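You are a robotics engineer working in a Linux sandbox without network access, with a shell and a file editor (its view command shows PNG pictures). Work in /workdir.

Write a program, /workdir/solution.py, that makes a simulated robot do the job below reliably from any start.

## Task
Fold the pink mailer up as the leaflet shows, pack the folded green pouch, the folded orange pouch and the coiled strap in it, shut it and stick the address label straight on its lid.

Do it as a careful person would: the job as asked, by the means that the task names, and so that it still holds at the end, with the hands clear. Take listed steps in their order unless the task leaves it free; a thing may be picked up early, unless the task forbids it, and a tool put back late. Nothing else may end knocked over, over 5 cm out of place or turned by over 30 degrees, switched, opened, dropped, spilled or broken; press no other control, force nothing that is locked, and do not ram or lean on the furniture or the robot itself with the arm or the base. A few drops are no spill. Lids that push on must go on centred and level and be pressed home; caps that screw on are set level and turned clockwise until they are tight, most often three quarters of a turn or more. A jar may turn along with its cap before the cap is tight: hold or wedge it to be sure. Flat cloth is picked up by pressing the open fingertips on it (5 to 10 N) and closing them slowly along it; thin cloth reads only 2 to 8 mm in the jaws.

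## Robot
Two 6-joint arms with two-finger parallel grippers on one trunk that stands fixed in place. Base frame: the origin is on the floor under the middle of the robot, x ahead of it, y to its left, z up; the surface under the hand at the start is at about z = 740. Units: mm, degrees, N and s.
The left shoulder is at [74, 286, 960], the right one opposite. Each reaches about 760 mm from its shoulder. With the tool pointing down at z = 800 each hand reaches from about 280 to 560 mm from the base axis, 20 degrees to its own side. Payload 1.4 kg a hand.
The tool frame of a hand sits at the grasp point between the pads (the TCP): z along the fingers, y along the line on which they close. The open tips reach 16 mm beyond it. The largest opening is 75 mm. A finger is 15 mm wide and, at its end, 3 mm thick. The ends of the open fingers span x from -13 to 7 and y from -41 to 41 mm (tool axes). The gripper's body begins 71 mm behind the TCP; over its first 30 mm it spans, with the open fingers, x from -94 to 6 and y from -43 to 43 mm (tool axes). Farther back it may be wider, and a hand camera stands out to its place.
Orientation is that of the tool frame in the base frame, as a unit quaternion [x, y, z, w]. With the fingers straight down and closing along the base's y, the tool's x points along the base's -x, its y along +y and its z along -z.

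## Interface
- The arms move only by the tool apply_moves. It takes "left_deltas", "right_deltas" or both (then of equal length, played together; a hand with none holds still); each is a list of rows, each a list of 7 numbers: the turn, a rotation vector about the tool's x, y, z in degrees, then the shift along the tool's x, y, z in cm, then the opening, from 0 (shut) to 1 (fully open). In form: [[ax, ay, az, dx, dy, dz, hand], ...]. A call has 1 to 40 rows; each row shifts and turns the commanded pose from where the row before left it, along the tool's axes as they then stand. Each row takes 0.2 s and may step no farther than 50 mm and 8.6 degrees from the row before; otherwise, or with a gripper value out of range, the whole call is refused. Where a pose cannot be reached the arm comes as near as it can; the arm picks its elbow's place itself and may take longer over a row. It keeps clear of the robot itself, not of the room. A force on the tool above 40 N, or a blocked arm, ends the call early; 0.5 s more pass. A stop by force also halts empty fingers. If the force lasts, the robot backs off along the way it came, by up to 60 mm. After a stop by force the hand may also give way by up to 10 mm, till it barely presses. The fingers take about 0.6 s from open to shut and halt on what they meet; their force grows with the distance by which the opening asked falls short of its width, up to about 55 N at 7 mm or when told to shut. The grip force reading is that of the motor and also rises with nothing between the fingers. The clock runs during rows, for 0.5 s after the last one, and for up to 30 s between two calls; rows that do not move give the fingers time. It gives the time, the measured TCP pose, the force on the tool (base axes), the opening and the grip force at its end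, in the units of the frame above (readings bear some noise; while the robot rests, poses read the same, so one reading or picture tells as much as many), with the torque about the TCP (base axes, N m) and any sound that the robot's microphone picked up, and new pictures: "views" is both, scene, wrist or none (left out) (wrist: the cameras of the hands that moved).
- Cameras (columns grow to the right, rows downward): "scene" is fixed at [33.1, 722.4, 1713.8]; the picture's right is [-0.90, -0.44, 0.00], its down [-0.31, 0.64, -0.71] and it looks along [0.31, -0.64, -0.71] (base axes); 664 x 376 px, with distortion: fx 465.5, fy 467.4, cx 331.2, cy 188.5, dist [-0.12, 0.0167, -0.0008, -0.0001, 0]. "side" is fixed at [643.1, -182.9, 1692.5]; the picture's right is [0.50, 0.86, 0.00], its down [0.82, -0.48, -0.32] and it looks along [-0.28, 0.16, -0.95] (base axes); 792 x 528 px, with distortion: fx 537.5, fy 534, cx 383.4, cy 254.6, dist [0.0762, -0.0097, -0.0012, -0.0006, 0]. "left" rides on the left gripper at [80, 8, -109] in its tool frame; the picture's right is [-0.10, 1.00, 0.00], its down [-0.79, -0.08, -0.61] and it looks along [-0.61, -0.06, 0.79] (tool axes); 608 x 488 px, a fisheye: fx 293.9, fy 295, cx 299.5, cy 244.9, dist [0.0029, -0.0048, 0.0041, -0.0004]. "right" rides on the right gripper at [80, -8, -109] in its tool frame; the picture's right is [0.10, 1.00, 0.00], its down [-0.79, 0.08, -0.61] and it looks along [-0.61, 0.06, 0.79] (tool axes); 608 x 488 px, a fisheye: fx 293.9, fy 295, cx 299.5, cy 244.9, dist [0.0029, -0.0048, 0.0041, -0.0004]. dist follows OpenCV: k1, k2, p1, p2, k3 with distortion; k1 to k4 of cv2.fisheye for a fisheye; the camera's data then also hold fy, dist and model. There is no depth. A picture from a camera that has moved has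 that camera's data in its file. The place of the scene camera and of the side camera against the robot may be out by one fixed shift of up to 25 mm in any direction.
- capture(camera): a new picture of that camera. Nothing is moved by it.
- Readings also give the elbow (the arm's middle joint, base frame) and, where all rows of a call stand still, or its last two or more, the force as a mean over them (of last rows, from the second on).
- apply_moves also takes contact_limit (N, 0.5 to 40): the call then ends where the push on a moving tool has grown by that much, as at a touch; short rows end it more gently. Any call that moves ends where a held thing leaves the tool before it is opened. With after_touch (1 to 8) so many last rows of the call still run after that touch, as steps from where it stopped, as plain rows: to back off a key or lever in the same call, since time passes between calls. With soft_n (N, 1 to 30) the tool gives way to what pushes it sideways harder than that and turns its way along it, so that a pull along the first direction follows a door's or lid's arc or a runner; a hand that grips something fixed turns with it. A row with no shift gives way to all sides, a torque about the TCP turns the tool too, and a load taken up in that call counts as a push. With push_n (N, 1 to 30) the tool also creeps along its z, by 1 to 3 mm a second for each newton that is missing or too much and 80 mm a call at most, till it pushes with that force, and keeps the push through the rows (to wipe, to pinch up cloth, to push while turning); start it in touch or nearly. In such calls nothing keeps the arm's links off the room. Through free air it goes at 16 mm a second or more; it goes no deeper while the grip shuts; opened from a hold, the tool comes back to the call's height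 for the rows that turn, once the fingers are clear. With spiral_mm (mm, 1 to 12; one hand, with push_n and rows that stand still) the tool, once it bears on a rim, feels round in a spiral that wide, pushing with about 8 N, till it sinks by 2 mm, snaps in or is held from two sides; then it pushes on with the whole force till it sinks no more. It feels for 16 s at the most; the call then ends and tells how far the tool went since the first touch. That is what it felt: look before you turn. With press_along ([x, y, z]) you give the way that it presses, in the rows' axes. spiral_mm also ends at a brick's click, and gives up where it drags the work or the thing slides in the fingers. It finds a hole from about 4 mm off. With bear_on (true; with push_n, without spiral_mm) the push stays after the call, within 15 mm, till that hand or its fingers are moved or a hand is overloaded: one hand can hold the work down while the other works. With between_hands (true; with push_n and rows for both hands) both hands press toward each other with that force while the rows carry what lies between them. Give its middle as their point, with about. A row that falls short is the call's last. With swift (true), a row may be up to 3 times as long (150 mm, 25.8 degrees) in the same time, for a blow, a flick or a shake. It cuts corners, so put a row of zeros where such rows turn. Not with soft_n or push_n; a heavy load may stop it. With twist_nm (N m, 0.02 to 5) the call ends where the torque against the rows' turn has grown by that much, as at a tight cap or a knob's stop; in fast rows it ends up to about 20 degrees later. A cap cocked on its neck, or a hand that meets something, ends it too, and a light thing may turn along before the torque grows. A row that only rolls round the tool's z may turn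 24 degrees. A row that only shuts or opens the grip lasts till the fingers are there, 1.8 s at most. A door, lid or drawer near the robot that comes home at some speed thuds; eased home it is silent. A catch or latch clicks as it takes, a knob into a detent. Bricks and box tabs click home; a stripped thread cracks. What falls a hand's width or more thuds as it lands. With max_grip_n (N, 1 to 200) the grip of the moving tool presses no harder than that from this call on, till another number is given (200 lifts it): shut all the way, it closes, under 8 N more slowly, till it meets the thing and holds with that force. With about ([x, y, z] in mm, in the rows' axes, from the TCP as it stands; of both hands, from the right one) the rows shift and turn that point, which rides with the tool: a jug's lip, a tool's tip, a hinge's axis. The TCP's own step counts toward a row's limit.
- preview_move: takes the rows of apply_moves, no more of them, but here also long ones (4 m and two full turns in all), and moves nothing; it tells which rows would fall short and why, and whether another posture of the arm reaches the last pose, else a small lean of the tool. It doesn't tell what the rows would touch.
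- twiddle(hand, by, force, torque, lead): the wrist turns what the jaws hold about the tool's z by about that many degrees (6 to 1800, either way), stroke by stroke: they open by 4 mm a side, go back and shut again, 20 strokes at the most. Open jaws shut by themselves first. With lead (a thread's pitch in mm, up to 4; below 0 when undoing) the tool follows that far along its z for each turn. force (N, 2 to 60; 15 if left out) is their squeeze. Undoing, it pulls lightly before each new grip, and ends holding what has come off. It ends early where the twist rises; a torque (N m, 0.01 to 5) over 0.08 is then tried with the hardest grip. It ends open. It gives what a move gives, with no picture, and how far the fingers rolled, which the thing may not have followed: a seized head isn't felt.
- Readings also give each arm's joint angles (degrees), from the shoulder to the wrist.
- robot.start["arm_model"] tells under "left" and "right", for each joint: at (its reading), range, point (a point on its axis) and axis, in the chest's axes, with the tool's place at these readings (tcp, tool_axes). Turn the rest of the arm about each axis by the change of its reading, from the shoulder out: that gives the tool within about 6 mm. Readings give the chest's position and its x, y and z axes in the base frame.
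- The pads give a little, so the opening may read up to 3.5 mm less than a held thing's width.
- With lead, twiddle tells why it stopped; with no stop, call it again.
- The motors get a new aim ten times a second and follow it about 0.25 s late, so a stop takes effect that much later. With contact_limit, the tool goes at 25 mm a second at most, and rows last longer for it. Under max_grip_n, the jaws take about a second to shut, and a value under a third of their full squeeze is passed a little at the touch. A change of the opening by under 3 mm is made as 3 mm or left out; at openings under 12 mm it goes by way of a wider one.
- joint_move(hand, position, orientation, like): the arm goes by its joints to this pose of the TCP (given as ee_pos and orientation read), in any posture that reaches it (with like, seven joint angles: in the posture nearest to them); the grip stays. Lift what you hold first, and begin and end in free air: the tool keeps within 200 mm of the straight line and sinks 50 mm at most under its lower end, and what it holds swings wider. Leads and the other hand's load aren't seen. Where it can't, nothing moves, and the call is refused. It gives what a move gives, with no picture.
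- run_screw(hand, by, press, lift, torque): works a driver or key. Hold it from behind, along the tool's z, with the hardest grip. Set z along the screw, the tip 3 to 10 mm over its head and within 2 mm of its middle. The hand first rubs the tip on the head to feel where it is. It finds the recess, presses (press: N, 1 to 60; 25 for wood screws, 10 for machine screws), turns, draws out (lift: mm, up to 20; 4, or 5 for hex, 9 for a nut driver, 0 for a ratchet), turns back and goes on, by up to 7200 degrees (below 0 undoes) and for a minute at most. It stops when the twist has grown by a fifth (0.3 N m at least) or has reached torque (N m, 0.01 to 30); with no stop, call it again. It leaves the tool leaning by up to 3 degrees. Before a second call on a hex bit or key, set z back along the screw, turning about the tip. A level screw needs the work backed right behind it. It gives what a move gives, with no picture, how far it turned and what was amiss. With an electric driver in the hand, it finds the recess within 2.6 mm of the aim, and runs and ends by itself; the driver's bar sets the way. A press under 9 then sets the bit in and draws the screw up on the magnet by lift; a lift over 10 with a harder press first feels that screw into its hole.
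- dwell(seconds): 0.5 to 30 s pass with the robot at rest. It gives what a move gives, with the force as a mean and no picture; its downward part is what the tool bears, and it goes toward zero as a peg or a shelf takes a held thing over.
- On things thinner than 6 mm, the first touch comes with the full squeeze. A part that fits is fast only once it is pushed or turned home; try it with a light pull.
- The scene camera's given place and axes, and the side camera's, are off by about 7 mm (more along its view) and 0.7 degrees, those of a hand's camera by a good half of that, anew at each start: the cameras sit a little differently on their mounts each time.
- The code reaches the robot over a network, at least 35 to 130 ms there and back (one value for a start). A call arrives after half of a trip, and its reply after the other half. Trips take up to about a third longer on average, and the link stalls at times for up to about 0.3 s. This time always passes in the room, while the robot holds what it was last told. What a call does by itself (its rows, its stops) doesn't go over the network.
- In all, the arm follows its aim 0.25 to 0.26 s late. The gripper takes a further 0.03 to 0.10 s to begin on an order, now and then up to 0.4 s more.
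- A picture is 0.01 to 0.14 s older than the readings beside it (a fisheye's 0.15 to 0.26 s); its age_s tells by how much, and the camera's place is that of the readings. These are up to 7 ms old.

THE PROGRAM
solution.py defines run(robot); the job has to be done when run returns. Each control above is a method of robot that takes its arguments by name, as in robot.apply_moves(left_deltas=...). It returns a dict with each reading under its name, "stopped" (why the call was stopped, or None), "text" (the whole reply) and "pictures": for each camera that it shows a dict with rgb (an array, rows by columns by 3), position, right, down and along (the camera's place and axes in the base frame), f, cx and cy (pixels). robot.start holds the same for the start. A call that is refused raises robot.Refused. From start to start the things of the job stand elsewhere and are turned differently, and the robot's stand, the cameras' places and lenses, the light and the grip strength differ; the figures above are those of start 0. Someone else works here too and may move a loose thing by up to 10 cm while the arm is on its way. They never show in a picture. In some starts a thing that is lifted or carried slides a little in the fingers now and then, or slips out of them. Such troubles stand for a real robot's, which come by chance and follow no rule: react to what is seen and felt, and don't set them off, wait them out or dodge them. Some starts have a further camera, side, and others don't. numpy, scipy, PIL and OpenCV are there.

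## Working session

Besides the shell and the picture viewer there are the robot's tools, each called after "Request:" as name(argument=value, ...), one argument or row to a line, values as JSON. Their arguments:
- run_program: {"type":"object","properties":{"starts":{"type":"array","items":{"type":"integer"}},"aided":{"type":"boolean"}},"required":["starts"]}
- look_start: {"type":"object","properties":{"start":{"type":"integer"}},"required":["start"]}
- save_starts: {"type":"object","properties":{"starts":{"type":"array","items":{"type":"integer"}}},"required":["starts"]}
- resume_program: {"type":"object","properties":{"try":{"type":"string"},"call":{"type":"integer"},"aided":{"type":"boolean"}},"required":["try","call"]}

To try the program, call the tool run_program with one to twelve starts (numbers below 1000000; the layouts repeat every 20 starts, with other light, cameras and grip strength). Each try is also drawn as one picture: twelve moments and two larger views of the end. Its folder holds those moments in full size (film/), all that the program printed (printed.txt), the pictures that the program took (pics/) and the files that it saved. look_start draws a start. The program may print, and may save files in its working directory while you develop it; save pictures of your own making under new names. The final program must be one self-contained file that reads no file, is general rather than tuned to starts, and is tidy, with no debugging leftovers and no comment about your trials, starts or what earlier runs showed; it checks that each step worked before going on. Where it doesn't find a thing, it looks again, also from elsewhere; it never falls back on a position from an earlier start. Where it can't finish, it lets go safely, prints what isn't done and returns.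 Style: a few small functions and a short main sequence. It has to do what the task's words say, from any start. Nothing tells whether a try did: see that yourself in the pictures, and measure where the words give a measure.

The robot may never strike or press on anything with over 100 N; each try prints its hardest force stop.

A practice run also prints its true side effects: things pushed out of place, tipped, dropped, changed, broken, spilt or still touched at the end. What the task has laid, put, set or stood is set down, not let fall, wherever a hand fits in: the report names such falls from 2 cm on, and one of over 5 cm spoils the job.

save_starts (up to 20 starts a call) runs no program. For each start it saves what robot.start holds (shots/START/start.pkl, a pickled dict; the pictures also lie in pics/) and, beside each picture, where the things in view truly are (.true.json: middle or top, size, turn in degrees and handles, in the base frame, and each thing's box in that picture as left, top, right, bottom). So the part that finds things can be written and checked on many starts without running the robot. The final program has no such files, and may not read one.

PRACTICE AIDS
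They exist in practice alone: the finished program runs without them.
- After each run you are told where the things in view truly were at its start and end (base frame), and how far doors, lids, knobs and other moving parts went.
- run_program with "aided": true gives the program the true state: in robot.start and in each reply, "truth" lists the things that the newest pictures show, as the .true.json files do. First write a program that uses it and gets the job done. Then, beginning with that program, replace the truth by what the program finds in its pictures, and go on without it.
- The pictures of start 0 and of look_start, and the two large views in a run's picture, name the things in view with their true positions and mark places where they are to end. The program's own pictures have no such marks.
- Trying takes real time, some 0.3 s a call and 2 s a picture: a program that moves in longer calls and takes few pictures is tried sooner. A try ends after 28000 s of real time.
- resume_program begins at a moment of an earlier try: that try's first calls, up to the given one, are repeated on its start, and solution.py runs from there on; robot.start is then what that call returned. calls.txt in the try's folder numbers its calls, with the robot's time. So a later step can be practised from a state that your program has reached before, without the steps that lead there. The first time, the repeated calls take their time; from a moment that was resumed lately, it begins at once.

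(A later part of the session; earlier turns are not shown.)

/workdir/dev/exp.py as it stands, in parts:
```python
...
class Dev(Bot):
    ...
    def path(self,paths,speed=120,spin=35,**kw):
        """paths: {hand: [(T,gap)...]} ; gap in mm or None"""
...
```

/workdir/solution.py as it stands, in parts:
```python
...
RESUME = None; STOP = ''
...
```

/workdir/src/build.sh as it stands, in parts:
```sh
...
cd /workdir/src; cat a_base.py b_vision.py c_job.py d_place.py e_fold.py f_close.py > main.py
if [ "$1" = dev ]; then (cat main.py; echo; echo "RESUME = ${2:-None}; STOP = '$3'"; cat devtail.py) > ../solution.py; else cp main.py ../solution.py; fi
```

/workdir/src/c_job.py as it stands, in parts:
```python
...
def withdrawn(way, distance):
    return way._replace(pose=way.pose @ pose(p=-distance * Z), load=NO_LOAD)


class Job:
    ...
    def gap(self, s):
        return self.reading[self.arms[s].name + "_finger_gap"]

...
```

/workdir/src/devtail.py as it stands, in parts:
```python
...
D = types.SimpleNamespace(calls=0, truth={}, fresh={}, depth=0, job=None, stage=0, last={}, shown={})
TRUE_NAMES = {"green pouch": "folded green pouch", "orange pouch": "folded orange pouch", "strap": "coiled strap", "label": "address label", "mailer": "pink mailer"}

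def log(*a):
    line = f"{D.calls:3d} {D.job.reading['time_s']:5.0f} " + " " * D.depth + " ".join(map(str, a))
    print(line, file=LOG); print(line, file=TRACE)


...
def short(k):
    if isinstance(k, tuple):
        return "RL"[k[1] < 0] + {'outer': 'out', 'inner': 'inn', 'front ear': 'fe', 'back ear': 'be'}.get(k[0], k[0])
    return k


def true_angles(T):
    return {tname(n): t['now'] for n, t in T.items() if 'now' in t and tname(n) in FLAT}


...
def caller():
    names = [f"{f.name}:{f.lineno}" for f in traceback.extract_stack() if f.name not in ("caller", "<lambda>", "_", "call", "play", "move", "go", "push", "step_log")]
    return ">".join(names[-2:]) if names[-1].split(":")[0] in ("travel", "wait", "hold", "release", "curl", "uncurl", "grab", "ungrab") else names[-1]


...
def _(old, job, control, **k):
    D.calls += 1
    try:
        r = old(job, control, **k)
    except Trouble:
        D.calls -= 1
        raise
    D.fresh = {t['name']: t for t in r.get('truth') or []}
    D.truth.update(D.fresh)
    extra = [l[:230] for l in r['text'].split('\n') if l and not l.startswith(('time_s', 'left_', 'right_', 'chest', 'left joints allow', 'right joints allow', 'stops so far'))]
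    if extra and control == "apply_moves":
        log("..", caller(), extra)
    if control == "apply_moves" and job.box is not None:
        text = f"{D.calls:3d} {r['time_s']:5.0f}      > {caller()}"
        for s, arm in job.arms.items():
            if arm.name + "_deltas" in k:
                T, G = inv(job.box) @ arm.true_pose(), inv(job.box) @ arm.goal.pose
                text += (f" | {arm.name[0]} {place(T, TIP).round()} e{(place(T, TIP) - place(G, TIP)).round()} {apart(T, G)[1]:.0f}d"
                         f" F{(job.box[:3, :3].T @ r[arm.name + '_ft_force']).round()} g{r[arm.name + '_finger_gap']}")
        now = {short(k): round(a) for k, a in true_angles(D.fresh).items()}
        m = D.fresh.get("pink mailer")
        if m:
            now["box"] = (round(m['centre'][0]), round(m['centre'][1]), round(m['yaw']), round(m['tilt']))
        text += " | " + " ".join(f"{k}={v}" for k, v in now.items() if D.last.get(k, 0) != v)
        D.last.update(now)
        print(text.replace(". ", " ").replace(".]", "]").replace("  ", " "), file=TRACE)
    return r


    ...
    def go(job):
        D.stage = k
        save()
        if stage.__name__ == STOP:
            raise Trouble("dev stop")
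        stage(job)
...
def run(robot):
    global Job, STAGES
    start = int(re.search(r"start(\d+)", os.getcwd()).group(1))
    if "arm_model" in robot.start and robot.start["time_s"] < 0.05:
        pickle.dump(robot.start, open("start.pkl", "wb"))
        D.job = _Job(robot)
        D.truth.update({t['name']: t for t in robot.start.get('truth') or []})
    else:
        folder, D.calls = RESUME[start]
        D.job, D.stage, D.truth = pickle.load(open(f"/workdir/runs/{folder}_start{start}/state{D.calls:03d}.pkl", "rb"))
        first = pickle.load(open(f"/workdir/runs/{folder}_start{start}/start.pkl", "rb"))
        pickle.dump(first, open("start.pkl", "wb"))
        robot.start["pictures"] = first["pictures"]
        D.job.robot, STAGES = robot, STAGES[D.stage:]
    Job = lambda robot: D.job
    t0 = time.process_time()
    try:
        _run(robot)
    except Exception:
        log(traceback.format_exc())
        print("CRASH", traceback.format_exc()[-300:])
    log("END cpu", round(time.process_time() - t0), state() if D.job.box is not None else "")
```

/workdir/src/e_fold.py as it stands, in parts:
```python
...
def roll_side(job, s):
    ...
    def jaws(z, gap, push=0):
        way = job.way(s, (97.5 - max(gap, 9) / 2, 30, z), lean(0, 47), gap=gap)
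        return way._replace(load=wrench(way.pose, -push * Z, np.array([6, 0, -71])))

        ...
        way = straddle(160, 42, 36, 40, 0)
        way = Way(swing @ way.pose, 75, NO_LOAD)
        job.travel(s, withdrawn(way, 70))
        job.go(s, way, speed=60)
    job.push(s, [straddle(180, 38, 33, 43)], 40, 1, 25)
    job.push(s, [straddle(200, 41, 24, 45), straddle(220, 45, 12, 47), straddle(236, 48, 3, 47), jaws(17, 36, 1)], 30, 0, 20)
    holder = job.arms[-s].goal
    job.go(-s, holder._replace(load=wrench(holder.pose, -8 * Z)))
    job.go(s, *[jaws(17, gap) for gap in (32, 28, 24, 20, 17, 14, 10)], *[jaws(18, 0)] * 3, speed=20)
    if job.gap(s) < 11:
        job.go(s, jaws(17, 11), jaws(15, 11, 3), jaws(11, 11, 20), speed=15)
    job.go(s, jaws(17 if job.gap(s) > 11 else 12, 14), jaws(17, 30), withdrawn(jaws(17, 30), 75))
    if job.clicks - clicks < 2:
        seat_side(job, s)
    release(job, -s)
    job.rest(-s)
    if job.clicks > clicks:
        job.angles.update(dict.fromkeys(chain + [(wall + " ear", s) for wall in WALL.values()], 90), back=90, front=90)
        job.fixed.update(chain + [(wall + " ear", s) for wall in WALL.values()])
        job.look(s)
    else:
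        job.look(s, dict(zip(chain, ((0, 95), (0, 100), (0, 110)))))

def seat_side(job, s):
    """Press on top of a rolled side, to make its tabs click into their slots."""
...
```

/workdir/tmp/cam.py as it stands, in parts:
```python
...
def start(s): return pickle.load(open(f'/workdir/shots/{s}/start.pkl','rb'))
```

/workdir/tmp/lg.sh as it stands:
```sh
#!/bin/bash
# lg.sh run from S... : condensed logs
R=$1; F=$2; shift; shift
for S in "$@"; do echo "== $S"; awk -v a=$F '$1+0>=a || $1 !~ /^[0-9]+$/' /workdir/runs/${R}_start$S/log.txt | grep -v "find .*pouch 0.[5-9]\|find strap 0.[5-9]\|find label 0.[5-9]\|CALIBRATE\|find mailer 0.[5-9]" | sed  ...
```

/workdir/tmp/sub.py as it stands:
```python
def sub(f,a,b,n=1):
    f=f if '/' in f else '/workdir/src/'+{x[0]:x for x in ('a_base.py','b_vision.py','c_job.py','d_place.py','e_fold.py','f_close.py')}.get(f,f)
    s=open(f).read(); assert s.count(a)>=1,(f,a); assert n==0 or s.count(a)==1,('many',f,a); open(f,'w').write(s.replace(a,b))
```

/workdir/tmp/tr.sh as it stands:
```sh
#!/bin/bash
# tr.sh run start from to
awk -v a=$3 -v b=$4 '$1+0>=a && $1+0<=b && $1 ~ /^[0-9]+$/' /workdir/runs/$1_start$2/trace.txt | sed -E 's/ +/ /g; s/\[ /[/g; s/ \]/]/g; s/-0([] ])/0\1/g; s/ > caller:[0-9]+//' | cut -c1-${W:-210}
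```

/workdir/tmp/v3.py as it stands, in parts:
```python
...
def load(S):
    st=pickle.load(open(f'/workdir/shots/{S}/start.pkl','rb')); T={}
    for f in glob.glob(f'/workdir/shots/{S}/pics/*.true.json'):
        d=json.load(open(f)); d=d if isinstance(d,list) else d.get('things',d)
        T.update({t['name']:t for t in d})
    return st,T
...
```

```bash
cd /workdir; W=150 tmp/lg.sh 073 95 0 2; W=150 tmp/lg.sh 073 60 7
```

```text
== 0
103 124 look (313,14,-101) err(5,-8,-0)
103 124 SLIDE_BLANK -> (328,-80,-97) err(6,-9,-1)
116 145 SLIDE_BLANK -> (340,-95,-91) err(5,-9,-1)
129 162 SLIDE_BLANK -> (331,-114,-90) err(4,-10,-1)
178 221 solve [0.5 0.8 2.1 0.9 0.5 1.1 1. 1.3 0.6 1.3 0.4]
179 226 CURL_SIDE 1 -> (331,-114,-90) err(4,-10,-1) Rinn=14
194 260 CURL_SIDE -1 -> (331,-116,-90) err(3,-11,-1) Ltop=0 Linn=11
204 281 LIFT_BACK -> (337,-108,-83) err(1,-10,-0) back=35 Linn=10
224 322 BEND_BACK -> (337,-109,-83) err(3,-10,-0) back=92 Rbe=-17 Ltop=0 Lbe=-25[-19]
243 366 SHOVE -> (395,-111,-91) err(5,-11,-0) back=79 Linn=11[8] Lfe=0 Lbe=-25
250 377 LIFT_FRONT
265 410 TROUBLE the fingers slid over the card's edge
274 417 look (398,-110,-91) err(4,-10,-1)
274 417 LIFT_FRONT
286 443 .. lift_front:1431>hold:1252 ['stopped in row 10 (left hand): the arm was blocked (hand on something outside)']
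286 443 TROUBLE stopped in row 10 (left hand): the arm was blocked (hand on something outside)
298 456 look (398,-110,-91) err(2,-11,-1) Rinn=13
298 456 LIFT_FRONT
312 487 TROUBLE the fingers slid over the card's edge
321 495 look (402,-111,-90) err(2,-11,-1) Rinn=14 Linn=14[8]
321 495 LIFT_FRONT
333 520 .. lift_front:1431>hold:1252 ['stopped in row 10 (left hand): the arm was blocked (hand on something outside)']
333 520 TROUBLE stopped in row 10 (left hand): the arm was blocked (hand on something outside)
345 534 look (405,-114,-90) err(3,-10,-1) Linn=13[8]
349 536 END cpu 12 (405,-114,-90) err(3,-10,-1)

== 2
101 128 look (383,56,-88) err(6,-3,-1)
101 128 SLIDE_BLANK -> (325,-7,-92) err(7,-2,-1)
114 150 SLIDE_BLANK -> (314,-26,-89) err(5,-4,-2)
164 214 solve [0.6 1.3 0.9 0.5 0.7 0.7 0.7 0.6 0.7 0.6 0.9]
165 218 CURL_SIDE 1 -> (313,-29,-89) err(5,-5,-2) Rtop=0 Rinn=10
175 241 CURL_SIDE -1 -> (313,-31,-89) err(8,-5,-2) Linn=15
185 263 LIFT_BACK -> (314,-24,-83) err(5,-6,-1) back=35
205 305 BEND_BACK
208 312 .. bend_back:1386>hold:1252 ["left hand out of reach (row 6: the arm would meet the robot's body; short by 8.0 mm and 2.0 degrees)"]
210 313 .. bend_back:1386>hold:1252 ["left hand out of reach (row 2: the arm would meet the robot's body; short by 19.0 mm and 4.0 degrees)"]
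212 315 .. bend_back:1386>hold:1252 ["left hand out of reach (row 1: the arm would meet the robot's body; short by 8.0 mm and 2.0 degrees)"]
217 325 .. bend_back:1395 ["left hand out of reach (row 1: the arm would meet the robot's body; short by 8.0 mm and 2.0 degrees)"]
220 328 .. bend_back:1395 ["left hand out of reach (row 1: the arm would meet the robot's body; short by 11.0 mm and 3.0 degrees)"]
223 330 .. bend_back:1395 ["left hand out of reach (row 1: the arm would meet the robot's body; short by 8.0 mm and 2.0 degrees)"]
226 333 .. bend_back:1395 ["left hand out of reach (row 1: the arm would meet the robot's body; short by 4.0 mm and 1.0 degrees)"]
229 335 .. bend_back:1395 ["left hand out of reach (row 1: the arm would meet the robot's body; short by 6.0 mm and 1.0 degrees)"]
232 338 .. bend_back:1396 ["left hand out of reach (row 1: the arm would meet the robot's body; short by 3.0 mm and 1.0 degrees)"]
235 340 .. bend_back:1396 ["left hand out of reach (row 1: the arm would meet the robot's body; short by 6.0 mm and 1.0 degrees)"]
238 343 .. bend_back:1396 ["left hand out of reach (row 1: the arm would meet the robot's body; short by 6.0 mm and 1.0 degrees)"]
241 345 .. bend_back:1396 ["left hand out of reach (row 2: the arm would meet the robot's body; short by 24.0 mm and 6.0 degrees)"]
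244 348 .. press_over:1336 ["left hand out of reach (row 1: the arm would meet the robot's body; short by 4.0 mm and 1.0 degrees)"]
247 350 .. press_over:1336 ["left hand out of reach (row 1: the arm would meet the robot's body; short by 3.0 mm and 1.0 degrees)"]
250 353 .. press_over:1336 ["left hand out of reach (row 1: the arm would meet the robot's body; short by 9.0 mm and 2.0 degrees)"]
253 355 .. press_over:1336 ["left hand out of reach (row 1: the arm would meet the robot's body; short by 12.0 mm and 3.0 degrees)"]
256 358 .. press_over:1336 ["left hand out of reach (row 1: the arm would meet the robot's body; short by 13.0 mm and 3.0 degrees)"]
258 360 TROUBLE the finger slid off the back wall
270 376 fit 17 0.22 (295,-4,-92)
272 377 fit 28 0.25 (263,4,-104)
274 378 fit 38 0.39 (246,-19,-107)
278 380 END cpu 10 (314,-24,-83) err(-31,92,32) Rinn=10 Lfe=0

== 7
62 70 stations (335,0,-90) (395,0,-90)
62 70 SET_ASIDE orange pouch
68 80 picked orange pouch 0.72 (433,-252,168) err(-0,-16,2) (433,-252,168) (14, 10, 0, 75) 45.4
74 86 SET_ASIDE green pouch
81 96 picked green pouch 0.75 (608,-171,160) err(4,-21,3) (608,-171,160) (22, 10, 0, 75) 45.4
87 103 SET_ASIDE strap
112 147 picked strap 0.58 (687,-42,0) err(19,17,-79) (687,-42,180) (42, 0, -14, 75) 42.0
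118 154 SET_ASIDE strap
133 182 picked strap 0.55 (693,-42,0) err(19,14,-83) (693,-42,180) (42, 0, -14, 75) 35.8
138 187 SET_ASIDE strap
138 187 TROUBLE no grip on the strap is within reach
150 207 look (363,88,-69) err(-18,-4,2)
154 209 END cpu 23 (363,88,-69) err(-18,-4,2)
```

```bash
cd /workdir; cat > tmp/t2.sh <<'E'
#!/bin/bash
# t2.sh run start from to : trace without travel lines
W=${W:-175} /workdir/tmp/tr.sh "$@" | grep -v "rest:\|view:\|travel\|let_go\|release:\|hold:1[0-9]*[$H] \| \.\. \|^[0-9]* [0-9]* fit" | cut -d' ' -f1,3- | sed -E 's/> //; s/ g0.0//g; s/ \| *$//; s/ 0d / /g; s/[a-z_]+:[0-9]+>//'
E
chmod +x tmp/t2.sh; export H=1; for S in 1 3 4; do W=140 tmp/lg.sh 073 160 $S | grep -v " fit " | head -24; done; tmp/t2.sh 073 0 250 312
```

```text
== 1
176 258 look (334,11,-85) err(6,-4,-2) back=33
176 258 BEND_BACK -> (334,10,-85) err(7,-4,-2) back=89 Rinn=21 Rbe=-11 Lbe=-25[-14]
194 300 SHOVE -> (384,8,-89) err(10,-2,-2) back=77 Lfe=0 Lbe=-25
201 311 LIFT_FRONT -> (392,6,-86) err(11,-2,-3) front=49
223 354 BEND_FRONT -> (391,5,-86) err(12,-3,-3) front=89 Rinn=23[18] Rfe=-1[-25] Rbe=-10 Lfe=-24
240 387 FOLD_EARS 1 -> (391,5,-86) err(12,-3,-3) Rinn=22[18] Rfe=-2[-25]
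260 429 look (391,8,-84) err(10,-5,-2) front=82 back=71 Rinn=23[18] Rfe=86 Rbe=86 Lbe=-25[-14]
260 429 FOLD_EARS -1 -> (399,8,-82) err(11,3,-0) front=84 Rinn=21[18] Lbe=-9[-14]
280 471 look (397,6,-83) err(12,0,-1) back=69 Rinn=18 Lfe=-50[84] Lbe=86[83]
280 471 FOLD_EARS -1 -> (396,6,-83) err(12,-0,-1)
296 498 look (396,6,-83) err(12,-1,-1) front=82 Lfe=86[90]
296 498 ROLL_SIDE -1
296 498 PROP_SIDE -1 -> (396,7,-82) err(12,-1,-0) front=84 Rfe=85 Lout=40 Linn=13
331 573 SEAT_SIDE -1 -> (395,8,-83) err(9,-3,-1) back=88 Lout=90 Ltop=45[70] Linn=45[107] Lbe=86[90]
340 588 ROLL_SIDE -1
354 615 .. roll_side:1613 ['heard: click, click']
360 625 look (396,9,-83) err(9,-3,-2) front=88 back=90
360 625 ROLL_SIDE 1
360 625 PROP_SIDE 1 -> (393,6,-84) err(12,-6,-3) front=90 Rout=38 Rtop=3 Rinn=19
391 690 SEAT_SIDE 1 -> (393,1,-85) err(15,-6,-3) Rout=31[50] Rtop=66[36] Rinn=46[78]
400 705 ROLL_SIDE 1
414 734 SEAT_SIDE 1
428 752 TROUBLE the mailer is not seen clearly
== 3
174 221 solve [0.3 1.8 0.6 0.3 1. 0.5 0.6 0.7 0.6 0.7 0.4]
175 225 CURL_SIDE 1 -> (333,2,-91) err(2,-10,-1) Rinn=9
185 246 CURL_SIDE -1 -> (334,2,-91) err(5,-9,-1) Linn=9
195 267 LIFT_BACK -> (332,10,-85) err(0,-12,-0) back=34
215 308 BEND_BACK -> (332,10,-85) err(1,-13,-0) back=93 Rbe=-14 Lbe=-25[-14]
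232 347 SHOVE -> (393,8,-90) err(4,-11,-1) back=80 Lfe=0 Lbe=-25
239 359 LIFT_FRONT -> (397,6,-87) err(5,-10,-1) front=49 Linn=11
260 400 BEND_FRONT -> (396,5,-87) err(5,-11,-1) front=89 Rinn=11 Rfe=-22[-18] Lfe=-18
277 432 FOLD_EARS 1 -> (396,5,-87) err(6,-11,-1) front=87
298 475 look (395,5,-86) err(6,-12,-0) front=80 back=79 Rinn=14[9] Rfe=86 Rbe=86
298 475 FOLD_EARS -1 -> (398,9,-87) err(1,-9,-1) front=83 Rinn=12[9] Rfe=85 Lbe=-14
319 518 look (397,10,-87) err(0,-10,-1) Linn=14[8] Lfe=86 Lbe=86[83]
319 518 ROLL_SIDE -1
319 518 PROP_SIDE -1 -> (397,14,-87) err(-3,-10,-1) Rinn=16[9] Lout=44[40] Ltop=-3[1] Linn=9
354 592 SEAT_SIDE -1 -> (399,9,-87) err(1,-9,-1) front=89 back=87 Rinn=12[9] Lout=58[51] Ltop=65[52] Linn=45[60] Lbe=86
363 607 ROLL_SIDE -1
378 638 .. roll_side:1608 ['stopped in row 9 (right hand): the force on the tool passed its limit at 40 N']
378 638 TROUBLE stopped in row 9 (right hand): the force on the tool passed its limit at 40 N
390 653 look (411,-13,-89) err(3,-12,-0) front=85 back=82 Rinn=8 Rbe=50[82] Lout=75[51] Ltop=64[37] Linn=45[64]
390 653 ROLL_SIDE -1
408 690 SEAT_SIDE -1 -> (418,-7,-93) err(-7,-10,-0) front=87 back=94 Rinn=12[9] Rbe=50 Lout=47[41] Ltop=40[63] Linn=45[38] Lbe=84 Lwing=0
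417 705 ROLL_SIDE -1
428 727 .. roll_side:1608 ['stopped in row 8 (right hand): the force on the tool passed its limit at 40 N']
== 4
162 225 look (374,14,-91) err(2,-1,-2) Rtop=0 Rinn=11
162 225 CURL_SIDE -1 -> (375,10,-91) err(7,1,-2) Rinn=10 Linn=14
173 247 LIFT_BACK -> (373,21,-86) err(1,-1,-1) back=33 Rinn=11
193 289 BEND_BACK -> (373,20,-86) err(2,-1,-1) back=90 Rbe=-12 Lbe=-25
211 329 LIFT_FRONT -> (380,16,-83) err(5,0,-1) front=50 back=88
232 372 BEND_FRONT -> (379,16,-83) err(4,-1,-1) front=91 Rfe=-22[-18] Linn=17 Lfe=-19
249 406 FOLD_EARS 1 -> (379,16,-83) err(4,-1,-1) front=88
269 450 look (380,18,-81) err(3,-2,-1) front=83 back=74 Rfe=86 Rbe=86 Lbe=-25[-14]
269 450 FOLD_EARS -1 -> (385,17,-81) err(6,2,-1) Lbe=-11
291 494 look (381,16,-82) err(6,-3,-2) back=69 Linn=16 Lfe=86 Lbe=86
291 494 ROLL_SIDE -1
291 494 PROP_SIDE -1 -> (382,18,-81) err(5,-1,-1) Lout=40 Linn=15
326 572 SEAT_SIDE -1 -> (383,16,-80) err(6,1,-1) front=92 back=88 Lout=50 Ltop=56[35] Linn=46[79] Lfe=85
335 588 ROLL_SIDE -1
343 603 .. roll_side:1605>travel:734 ["left hand out of reach (row 12: the arm would meet the robot's body; short by 5.0 mm and 6.0 degrees)
345 604 .. roll_side:1605>travel:734 ["left hand out of reach (row 1: the arm would meet the robot's body; short by 6.0 mm and 7.0 degrees)"
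347 606 .. roll_side:1605>travel:734 ["left hand out of reach (row 1: the arm would meet the robot's body; short by 7.0 mm and 7.0 degrees)"
349 608 .. roll_side:1605>travel:734 ["left hand out of reach (row 1: the arm would meet the robot's body; short by 7.0 mm and 7.0 degrees)"
351 609 .. roll_side:1605>travel:734 ["left hand out of reach (row 1: the arm would meet the robot's body; short by 7.0 mm and 7.0 degrees)"
353 611 .. roll_side:1605>travel:734 ["left hand out of reach (row 1: the arm would meet the robot's body; short by 7.0 mm and 7.0 degrees)"
355 613 .. roll_side:1605>travel:734 ["left hand out of reach (row 1: the arm would meet the robot's body; short by 9.0 mm and 8.0 degrees)"
356 614 TROUBLE a pose is out of reach
369 628 look (381,16,-81) err(6,-1,-2) front=81 back=89 Lout=99[50] Ltop=54[35] Lfe=85
250 look (395,-111,-91) err(5,-11,-0) back=79 Linn=11[8] Lfe=0 Lbe=-25
250 LIFT_FRONT
253 curl:1285 | r [56 -79 14] e[1 4 2] F[0 1 0] g75.0
254 curl:1286 | r [55 -86 -2] e[0 -3 -3] 1d F[0 3 20] g74.6
255 curl:1287 | r [57 -86 -1] e[2 -6 -4] 1d F[0 -4 20] g64.9 | front=3 box=(404, -106, -91, 0)
256 curl:1290 | r [56 -80 6] e[1 -3 -5] 1d F[-1 -1 20] g53.0 | front=0 box=(405, -106, -91, 0)
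257 curl:1293 | r [56 -80 23] e[1 -3 -2] 1d F[-1 1 0] g53.5
258 curl:1285 | r [56 -83 11] e[1 0 0] F[-3 2 -2] g74.6
259 curl:1286 | r [54 -86 -1] e[-1 -3 -1] 1d F[-1 3 22] g74.2
260 curl:1287 | r [55 -89 -2] e[0 -8 -4] 1d F[0 -5 21] g59.3 | front=1
261 curl:1293 | r [56 -83 14] e[1 -2 -2] F[0 0 -1] g59.3 | front=2 box=(407, -106, -90, 0)
262 curl:1285 | r [56 -83 12] e[1 0 0] F[0 2 0] g75.0
263 curl:1286 | r [55 -86 -2] e[0 -2 -2] 1d F[0 2 21] g74.6
264 curl:1287 | r [56 -85 -1] e[1 -5 -4] F[-1 -4 20] g61.4 | front=4 box=(406, -106, -91, 0)
265 curl:1293 | r [57 -82 15] e[2 -2 -2] F[0 0 -2] g59.5 | front=2 box=(408, -106, -90, 0)
265 TROUBLE the fingers slid over the card's edge
274 look (398,-110,-91) err(4,-10,-1)
274 LIFT_FRONT
277 curl:1285 | r [54 -82 13] e[-1 2 1] F[-1 0 2] g75.0
278 curl:1286 | r [54 -87 -2] e[-1 -4 -3] 1d F[-1 3 22] g74.6
279 curl:1287 | r [55 -86 -2] e[0 -5 -4] 1d F[-1 -5 21] g63.8 | front=4 box=(407, -106, -90, 0)
280 curl:1290 | r [55 -83 7] e[0 -6 -4] 1d F[-1 -3 21] g63.4 | front=19
281 wait:758 | r [55 -83 7] e[0 -6 -4] 1d F[-1 -2 22] g63.4
282 uncurl:1299 | r [53 -79 69] e[-2 -2 -2] 1d F[0 0 0] g75.0 | front=5 box=(408, -107, -90, 0)
283 lift_front:1430 | r [80 -104 12] e[1 -2 -1] F[0 0 2] g45.0
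286 hold:1252 | l [-22 17 7] e[2 3 4] 1d F[0 0 -1] | box=(409, -108, -90, 0)
286 TROUBLE stopped in row 10 (left hand): the arm was blocked (hand on something outside); the commanded pose is now the measured one
298 look (398,-110,-91) err(2,-11,-1) Rinn=13
298 LIFT_FRONT
301 curl:1285 | r [53 -83 14] e[-2 1 2] 1d F[0 0 1] g75.0
302 curl:1286 | r [54 -86 -2] e[-1 -3 -3] 1d F[0 3 21] g74.6
303 curl:1287 | r [55 -87 -1] e[0 -7 -4] 1d F[-1 -4 21] g61.0 | front=7 box=(408, -108, -90, 0)
304 curl:1293 | r [56 -84 13] e[1 -4 -3] 1d F[0 -2 -2] g58.4 | box=(410, -108, -90, 0)
305 curl:1285 | r [55 -84 8] e[0 -1 -3] 1d F[-1 0 0] g75.0
306 curl:1286 | r [53 -86 -2] e[-2 -2 -1] 1d F[-1 3 22] g74.5
307 curl:1287 | r [54 -87 -2] e[-1 -7 -4] 1d F[-1 -5 22] g59.4 | front=6 box=(409, -108, -90, 0)
308 curl:1293 | r [57 -84 13] e[2 -4 -3] F[2 0 -1] g59.8 | box=(411, -109, -90, 0)
309 curl:1285 | r [56 -85 10] e[1 -1 -2] 1d F[0 1 0] g74.6
310 curl:1286 | r [55 -87 -2] e[0 -4 -3] 1d F[-1 3 22] g74.3
311 curl:1287 | r [56 -85 -1] e[1 -4 -4] F[-2 -3 21] g61.8 | front=8 box=(410, -109, -90, 0)
312 curl:1293 | r [56 -83 13] e[1 -2 -4] 1d F[0 1 -1] g60.1 | front=7 box=(413, -109, -89, 0)
312 TROUBLE the fingers slid over the card's edge
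```

```bash
cd /workdir; cat > tmp/cu.sh <<'E'
#!/bin/bash
R=$1; shift; for S in "$@"; do echo -n "$S: "; grep -E ">curl:12[0-9]+ " runs/${R}_start$S/trace.txt | grep -v travel | python3 -c "
import sys,re
out=[];last=None
for l in sys.stdin:
    m=re.search(r'> (\w+):\d+>curl:(\d+) \| (\w) .*F\[ *\S+ +\S+ +(\S+?) *\] g([\d.]+) \|(.*)',l)
    if not m: continue
    F=float(m[4]); g=float(m[5])
    if F>10 and g<73.5: out.append(f'{g:.0f}'+''.join('/'+a for a in re.findall(r'(?:inn|top|front|back)=(-?\d+)',m[6])))
    elif F>10: out.append('|'+m[1][-4:]+m[3])
print(' '.join(out))"; done
E
chmod +x tmp/cu.sh; tmp/cu.sh 073 0 1 2 3 4; export H=1; tmp/t2.sh 073 1 319 400 | grep -v "true_up\|hold:"
```

```text
0: |sider 70/1/1 53/0/5 |sider 68/6/1 65/33/13 |sidel 71/1 68/26/15 |backl 67/2 67/6 |rontr 65/3 53/0 |rontr 59/1 |rontr 61/4 |rontr 64/4 63/19 |rontr 61/7 |rontr 59/6 |rontr 62/8 |rontr 64/9 61/25
1: |sider 70/1 52/0/6 |sider 64 59/41/3 |sidel 67/1 63/24/15 |backl 61/2 61/8 |rontr 71/2 70/20
2: |sider 69/1 65/25/15 |sidel 66/1 60/29/9 |backl 62/2 62/7
3: |sider 70/1 66/26/14 |sidel 68/1 66/25/15 |backl 60/2 60/7 |rontr 67/2 67/19
4: |sider 71/1 67/25/16 |sidel 64/1 58/36/2 |backl 64/3 64/8 |rontr 68/3 67/18
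323 raise_side:1577 | l [-183 28 69] e[-2 0 -1] 1d F[-1 1 -1]
324 raise_side:1578 | l [-79 24 105] e[-1 -4 -1] 1d F[-2 0 2] | Linn=18 Ltop=9 Lout=90 Lbe=90 back=86
325 roll_side:1600 | r [40 -21 -1] e[2 -5 -4] 1d F[0 0 23] | l [-77 28 66] e[1 0 4] 2d F[-2 -2 4] g61.4 | Ltop=34 Linn=29
326 roll_side:1607 | r [42 -22 -1] e[4 -6 -4] 1d F[1 -1 23] | l [-79 28 50] e[-3 0 -4] 1d F[-1 0 1] g54.4 | Ltop=62 Linn=30 box=(395, 18, -82, 0)
327 roll_side:1608 | r [41 -22 -1] e[3 -6 -4] 1d F[0 0 22] | l [-78 33 21] e[2 3 4] 1d F[-2 -1 2] g35.5 | Lbe=89 Linn=52 Lout=89 Ltop=98
328 roll_side:1610 | r [42 -16 2] e[4 0 -1] 1d F[1 -2 12]
329 roll_side:1611 | l [-90 34 21] e[3 4 3] 1d F[2 1 -1] g8.5 | Lbe=90 Linn=113 Lout=90 Ltop=67 Rbe=80 box=(396, 17, -82, 0)
330 roll_side:1613 | l [-91 29 13] e[1 -1 2] 1d F[-2 -4 26] g14.1 | Linn=104 Ltop=70
331 roll_side:1614 | l [-83 -24 68] e[-1 1 0] 1d F[1 3 -1] g30.3 | Linn=108 box=(397, 17, -82, 0)
331 SEAT_SIDE -1
332 seat_side:1631 | l [-91 2 82] e[0 2 4] 1d F[-1 -1 1]
333 seat_side:1632 | l [-92 0 66] e[-1 0 2] F[0 0 6]
334 seat_side:1634 | l [-97 -3 63] e[-6 -3 0] 1d F[0 0 23] | Linn=107
335 seat_side:1635 | l [-94 0 108] e[-3 0 -2] 1d F[0 -1 0]
340 look (395,8,-83) err(9,-3,-1) back=88 Lout=90 Ltop=45[70] Linn=45[107] Lbe=86[90]
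340 ROLL_SIDE -1
349 roll_side:1606 | l [-80 29 67] e[-2 1 0] F[0 1 1] g75.1
350 roll_side:1607 | r [42 -22 -2] e[4 -6 -4] 1d F[-1 0 22] | l [-86 18 40] e[-10 -10 -14] 4d F[0 0 2] g54.4
351 roll_side:1608 | r [42 -22 -2] e[4 -6 -4] 1d F[0 1 22] | l [-85 27 15] e[-5 -3 -2] 1d F[-1 0 0] g37.4
352 roll_side:1610 | r [40 -17 2] e[2 -1 -1] 1d F[2 -4 11]
353 roll_side:1611 | l [-90 30 16] e[3 0 -2] 1d F[3 2 0] g8.9 | Linn=110 box=(397, 18, -81, 0)
354 roll_side:1613 | l [-93 26 11] e[-1 -4 0] 1d F[0 -2 21] g10.7 | Linn=91 Ltop=90 back=88
355 roll_side:1614 | l [-82 -21 67] e[0 3 -1] 1d F[1 1 0] g29.6 | Ltop=89 Linn=90
360 look (396,9,-83) err(9,-3,-2) front=88 back=90
360 ROLL_SIDE 1
360 PROP_SIDE 1
365 prop_side:1557 | r [210 -1 29] e[1 1 2] F[1 0 1] g45.1
366 prop_side:1558 | r [193 -4 12] e[-6 -1 1] 2d F[1 0 0] g45.1
367 prop_side:1559 | r [147 -2 89] e[4 -5 -7] 1d F[2 -2 -1] g45.1 | Rinn=36 Rtop=10
368 prop_side:1561 | r [60 2 119] e[0 -1 0] 1d F[2 -1 0] g45.1 | Rinn=30 Rtop=8
369 prop_side:1562 | r [160 2 132] e[0 0 -5] 1d F[0 0 -1] g45.1 | Rinn=20 Rtop=1
374 look (393,6,-84) err(12,-6,-3) front=90 Rout=38 Rtop=3 Rinn=19
383 raise_side:1577 | r [181 29 70] e[3 1 -3] 1d F[1 3 -1]
384 raise_side:1578 | r [78 26 100] e[0 -2 -6] 1d F[1 1 0] | Rinn=26 Rtop=6 Rout=90
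385 roll_side:1600 | r [78 27 61] e[0 -1 -1] 1d F[1 0 0] g61.4 | l [-43 -17 2] e[-5 -1 -1] 1d F[-1 0 23] | Rtop=14 Rinn=60 Rbe=90 Rfe=90
386 roll_side:1607 | r [80 26 48] e[5 -2 -6] 2d F[1 0 1] g54.0 | l [-44 -18 2] e[-6 -2 -1] 1d F[-3 -1 23] | Rinn=90
387 roll_side:1608 | r [79 31 19] e[0 1 2] 1d F[2 -4 5] g37.4 | l [-44 -18 2] e[-6 -2 -1] 1d F[-1 0 22] | Rinn=139 Rtop=9
388 roll_side:1610 | l [-41 -16 4] e[-3 0 1] F[0 1 12]
389 roll_side:1611 | r [92 32 18] e[-1 2 0] F[-3 2 0] g8.1 | Rinn=124 Rtop=56
390 roll_side:1613 | r [91 26 10] e[-1 -4 -1] F[-2 -3 24] g10.7 | Rinn=109 Rtop=70
391 roll_side:1614 | r [89 -23 65] e[6 1 -3] 1d F[0 3 -1] g30.0 | Rtop=36 Rinn=80 Rfe=89 Rout=82 box=(396, 17, -82, 0)
391 SEAT_SIDE 1
392 seat_side:1631 | r [92 1 80] e[1 1 2] F[0 1 1] | Rinn=78 Rfe=87 Rout=51
393 seat_side:1632 | r [92 0 63] e[1 0 -1] F[0 0 5] | Rinn=84 Rtop=37 Rout=50 Rbe=85
394 seat_side:1634 | r [93 -5 59] e[2 -5 -5] 1d F[0 1 21]
395 seat_side:1635 | r [92 -1 105] e[1 -1 -5] 1d F[-2 3 -1] | Rinn=78 Rtop=36
400 look (393,1,-85) err(15,-6,-3) Rout=31[50] Rtop=66[36] Rinn=46[78]
400 ROLL_SIDE 1
```

```bash
cd /workdir; export H=1; for a in "3 340 354" "4 312 326" "1 405 424"; do echo == $a; tmp/t2.sh 073 $a | grep -v "true_up\|hold:" | sed -E 's/\| [rl] \[-?[345][0-9] -[12][0-9] -?[0-9]\][^|]*\|/|/'; done
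```

```text
== 3 340 354
346 raise_side:1577 | l [-179 27 71] e[0 -1 -1] 1d F[0 3 -2]
347 raise_side:1578 | l [-76 25 107] e[2 -3 1] 1d F[-1 2 -1] | Linn=17 front=88 Ltop=6 Lbe=90 Lout=90 back=84
348 roll_side:1600 | l [-72 28 67] e[6 0 5] 2d F[0 0 3] g60.9 | Ltop=30 Linn=34 Lfe=90
349 roll_side:1607 | l [-76 27 53] e[0 -1 -1] 1d F[-2 -1 2] g54.8 | Ltop=55 Linn=35
350 roll_side:1608 | l [-75 33 23] e[5 3 6] 2d F[1 3 0] g33.8 | Lbe=89 Linn=58 Lout=89 Ltop=93 Lfe=89 back=85
351 roll_side:1610 | Linn=55
352 roll_side:1611 | l [-87 35 23] e[6 5 5] 1d F[3 2 0] g8.5 | Lbe=90 Linn=110 Lout=90 Ltop=70 front=86 Lfe=90 box=(408, 11, -86, 0)
353 roll_side:1613 | l [-88 26 12] e[4 -4 1] 1d F[-1 -4 25] g10.8 | Linn=109
354 roll_side:1614 | l [-80 -25 68] e[2 0 0] F[2 2 -1] g29.8 | Ltop=69
354 SEAT_SIDE -1
== 4 312 326
318 raise_side:1577 | l [-182 27 74] e[-2 -1 3] F[-1 1 -2]
319 raise_side:1578 | l [-78 22 105] e[0 -6 -1] 1d F[-2 2 -1] | Linn=23 Ltop=5 front=87 Lout=90 Lbe=90 back=86
320 roll_side:1600 | l [-76 25 67] e[2 -3 5] 1d F[-2 0 3] g61.4 | Ltop=16 Linn=52 Lfe=90
321 roll_side:1607 | l [-81 24 51] e[-5 -4 -3] 1d F[-1 0 2] g54.5 | Linn=84
322 roll_side:1608 | l [-78 29 21] e[2 -1 4] 1d F[0 0 1] g36.3 | Linn=138 Ltop=11
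323 roll_side:1610 | r [40 -18 3] e[2 -2 0] F[2 -1 9]
324 roll_side:1611 | l [-91 30 20] e[2 0 2] 1d F[3 1 0] g8.3 | Linn=123 Ltop=56 front=88 box=(382, 22, -80, 0)
325 roll_side:1613 | l [-95 29 16] e[-3 -1 5] 1d F[-1 -3 26] g8.5 | Linn=116 Ltop=63
326 roll_side:1614 | l [-89 -25 69] e[-6 0 1] 1d F[1 1 -2] g30.4 | Ltop=35 Linn=79 Lfe=88 Lout=80 Lbe=88 box=(381, 22, -79, 0)
326 SEAT_SIDE -1
== 1 405 424
409 roll_side:1606 | r [128 27 64] e[2 -1 3] 3d F[0 -1 0] g74.7
410 roll_side:1607 | r [87 23 46] e[11 -5 -8] 2d F[4 -2 4] g55.5 | Rinn=101 Rtop=18 Rout=59 Rbe=103 Rfe=98
411 roll_side:1608 | r [51 47 52] e[-29 17 35] 14d F[16 -10 13] g54.8 | l [-62 -3 4] e[-24 13 1] 6d F[-2 1 24] | Rinn=120 Rtop=-6 Rout=74 Rfe=88 front=90 Rbe=154 bo
412 roll_side:1610 | l [-60 -2 5] e[-22 14 2] 6d F[-6 1 11] | Rtop=-7 Rout=76 Rfe=89
413 roll_side:1611 | r [53 49 51] e[-40 19 33] 13d F[-2 -1 5] g55.1 | Rinn=121 Rtop=-8 Rout=77 box=(414, 41, -78, 1)
414 roll_side:1614 | r [74 0 81] e[-8 25 13] 12d F[-4 6 -7] g54.4 | Rtop=-6 Rout=71 Rfe=88 Rbe=142 box=(386, 11, -90, 10)
414 SEAT_SIDE 1
415 seat_side:1631 | r [77 16 94] e[-14 16 16] 6d F[3 -2 2] g52.5 | Rinn=133 Rtop=-18 Rout=68 Rbe=122 box=(394, 6, -83, 15)
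416 seat_side:1632 | r [79 16 85] e[-12 16 21] 7d F[6 -1 10] g52.5 | Rinn=132 Rtop=-17 Rout=69 Rbe=128 Rfe=97 box=(395, 5, -83, 13)
417 seat_side:1634 | r [82 12 66] e[-9 12 2] 7d F[8 -2 17] g53.3 | Rinn=128 Rtop=-13 Rout=72 Rbe=137 Rfe=88 box=(395, 5, -83, 7)
418 seat_side:1635 | r [80 15 98] e[-11 15 -12] 5d F[-4 7 -8] g52.9 | Rinn=130 Rtop=-14 Rout=66 Rbe=114 box=(394, 6, -84, 16)
```

```bash
cd /workdir; cat src/build.sh; cat > tmp/e1.py <<'E'
exec(open('/workdir/tmp/sub.py').read())
sub('devtail.py','''        folder, D.calls = RESUME[start]
        D.job, D.stage, D.truth = pickle.load(open(f"/workdir/runs/{folder}_start{start}/state{D.calls:03d}.pkl", "rb"))
        first = pickle.load(open(f"/workdir/runs/{folder}_start{start}/start.pkl", "rb"))
''','''        for name in sorted(glob.glob(f"/workdir/runs/*_start{start}/log.txt"))[::-1]:
            calls = [int(w[0]) for w in map(str.split, open(name)) if len(w) > 2 and w[0].isdigit() and w[1].isdigit() and abs(int(w[1]) - robot.start["time_s"]) < 2]
            files = [name[:-7] + f"state{c:03d}.pkl" for c in set(calls)]
            files = [f for f in files if os.path.exists(f) and np.allclose(pickle.load(open(f, "rb"))[0].reading["right_ee_pos"], robot.start["right_ee_pos"], atol=0.6)]
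            if files:
                break
        D.calls = int(files[0][-7:-4])
        D.job, D.stage, D.truth = pickle.load(open(files[0], "rb"))
        first = pickle.load(open(name[:-7] + "start.pkl", "rb"))
''')
sub('devtail.py','''now = {short(k): round(a) for k, a in true_angles(D.fresh).items()}''','''now = {short(k): round(a, 1) if short(k)[1:] in ("top", "inn", "out") and "roll" in caller() + "_" and FINE else round(a) for k, a in true_angles(D.fresh).items()}''')
sub('devtail.py','''TRUE_NAMES =''','''FINE = True
TRUE_NAMES =''')
sub('e','''    job.go(s, *[jaws(17, gap) for gap in (32, 28, 24, 20, 17, 14, 10)], *[jaws(18, 0)] * 3, speed=20)
    if job.gap(s) < 11:
        job.go(s, jaws(17, 11), jaws(15, 11, 3), jaws(11, 11, 20), speed=15)
    job.go(s, jaws(17 if job.gap(s) > 11 else 12, 14), jaws(17, 30), withdrawn(jaws(17, 30), 75))
    if job.clicks - clicks < 2:
        seat_side(job, s)
''','''    job.go(s, *[jaws(18, gap) for gap in (32, 28, 24, 20, 16)], speed=20)
    job.go(s, jaws(15, 16, 3), jaws(12, 16, 12), speed=15)
    job.go(s, jaws(12, 16, 18), speed=15)
    for grip in (6, 10, 16):
        job.go(s, *[jaws(12, 0, 18)] * 4, max_grip_n=grip)
    for push in (23, 28):
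        job.go(s, *[jaws(12, 0, push)] * 3)
    job.go(s, *[jaws(12, 15, 18)] * 3, max_grip_n=200)
    for push in (23, 28):
        job.go(s, *[jaws(11, 15, push)] * 3)
    job.go(s, jaws(12, 15), jaws(17, 30), withdrawn(jaws(17, 30), 75))
    raise SystemExit
''')
sub('devtail.py','''    except Exception:''','''    except SystemExit:
        pass
    except Exception:''')
E
cp src/e_fold.py tmp/e_fold.keep; python3 tmp/e1.py; sh src/build.sh dev; grep -c . runs/073_start3/calls.txt; sed -n '319,321p' runs/073_start3/calls.txt | cut -c1-120
```

```text
#!/bin/sh
# build.sh [dev [RESUME [STOP]]] -> solution.py
cd /workdir/src; cat a_base.py b_vision.py c_job.py d_place.py e_fold.py f_close.py > main.py
if [ "$1" = dev ]; then (cat main.py; echo; echo "RESUME = ${2:-None}; STOP = '$3'"; cat devtail.py) > ../solution.py; else cp main.py ../solution.py; fi
447
319 517.5 s capture
320 519.8 s apply_moves
321 521.0 s apply_moves
```

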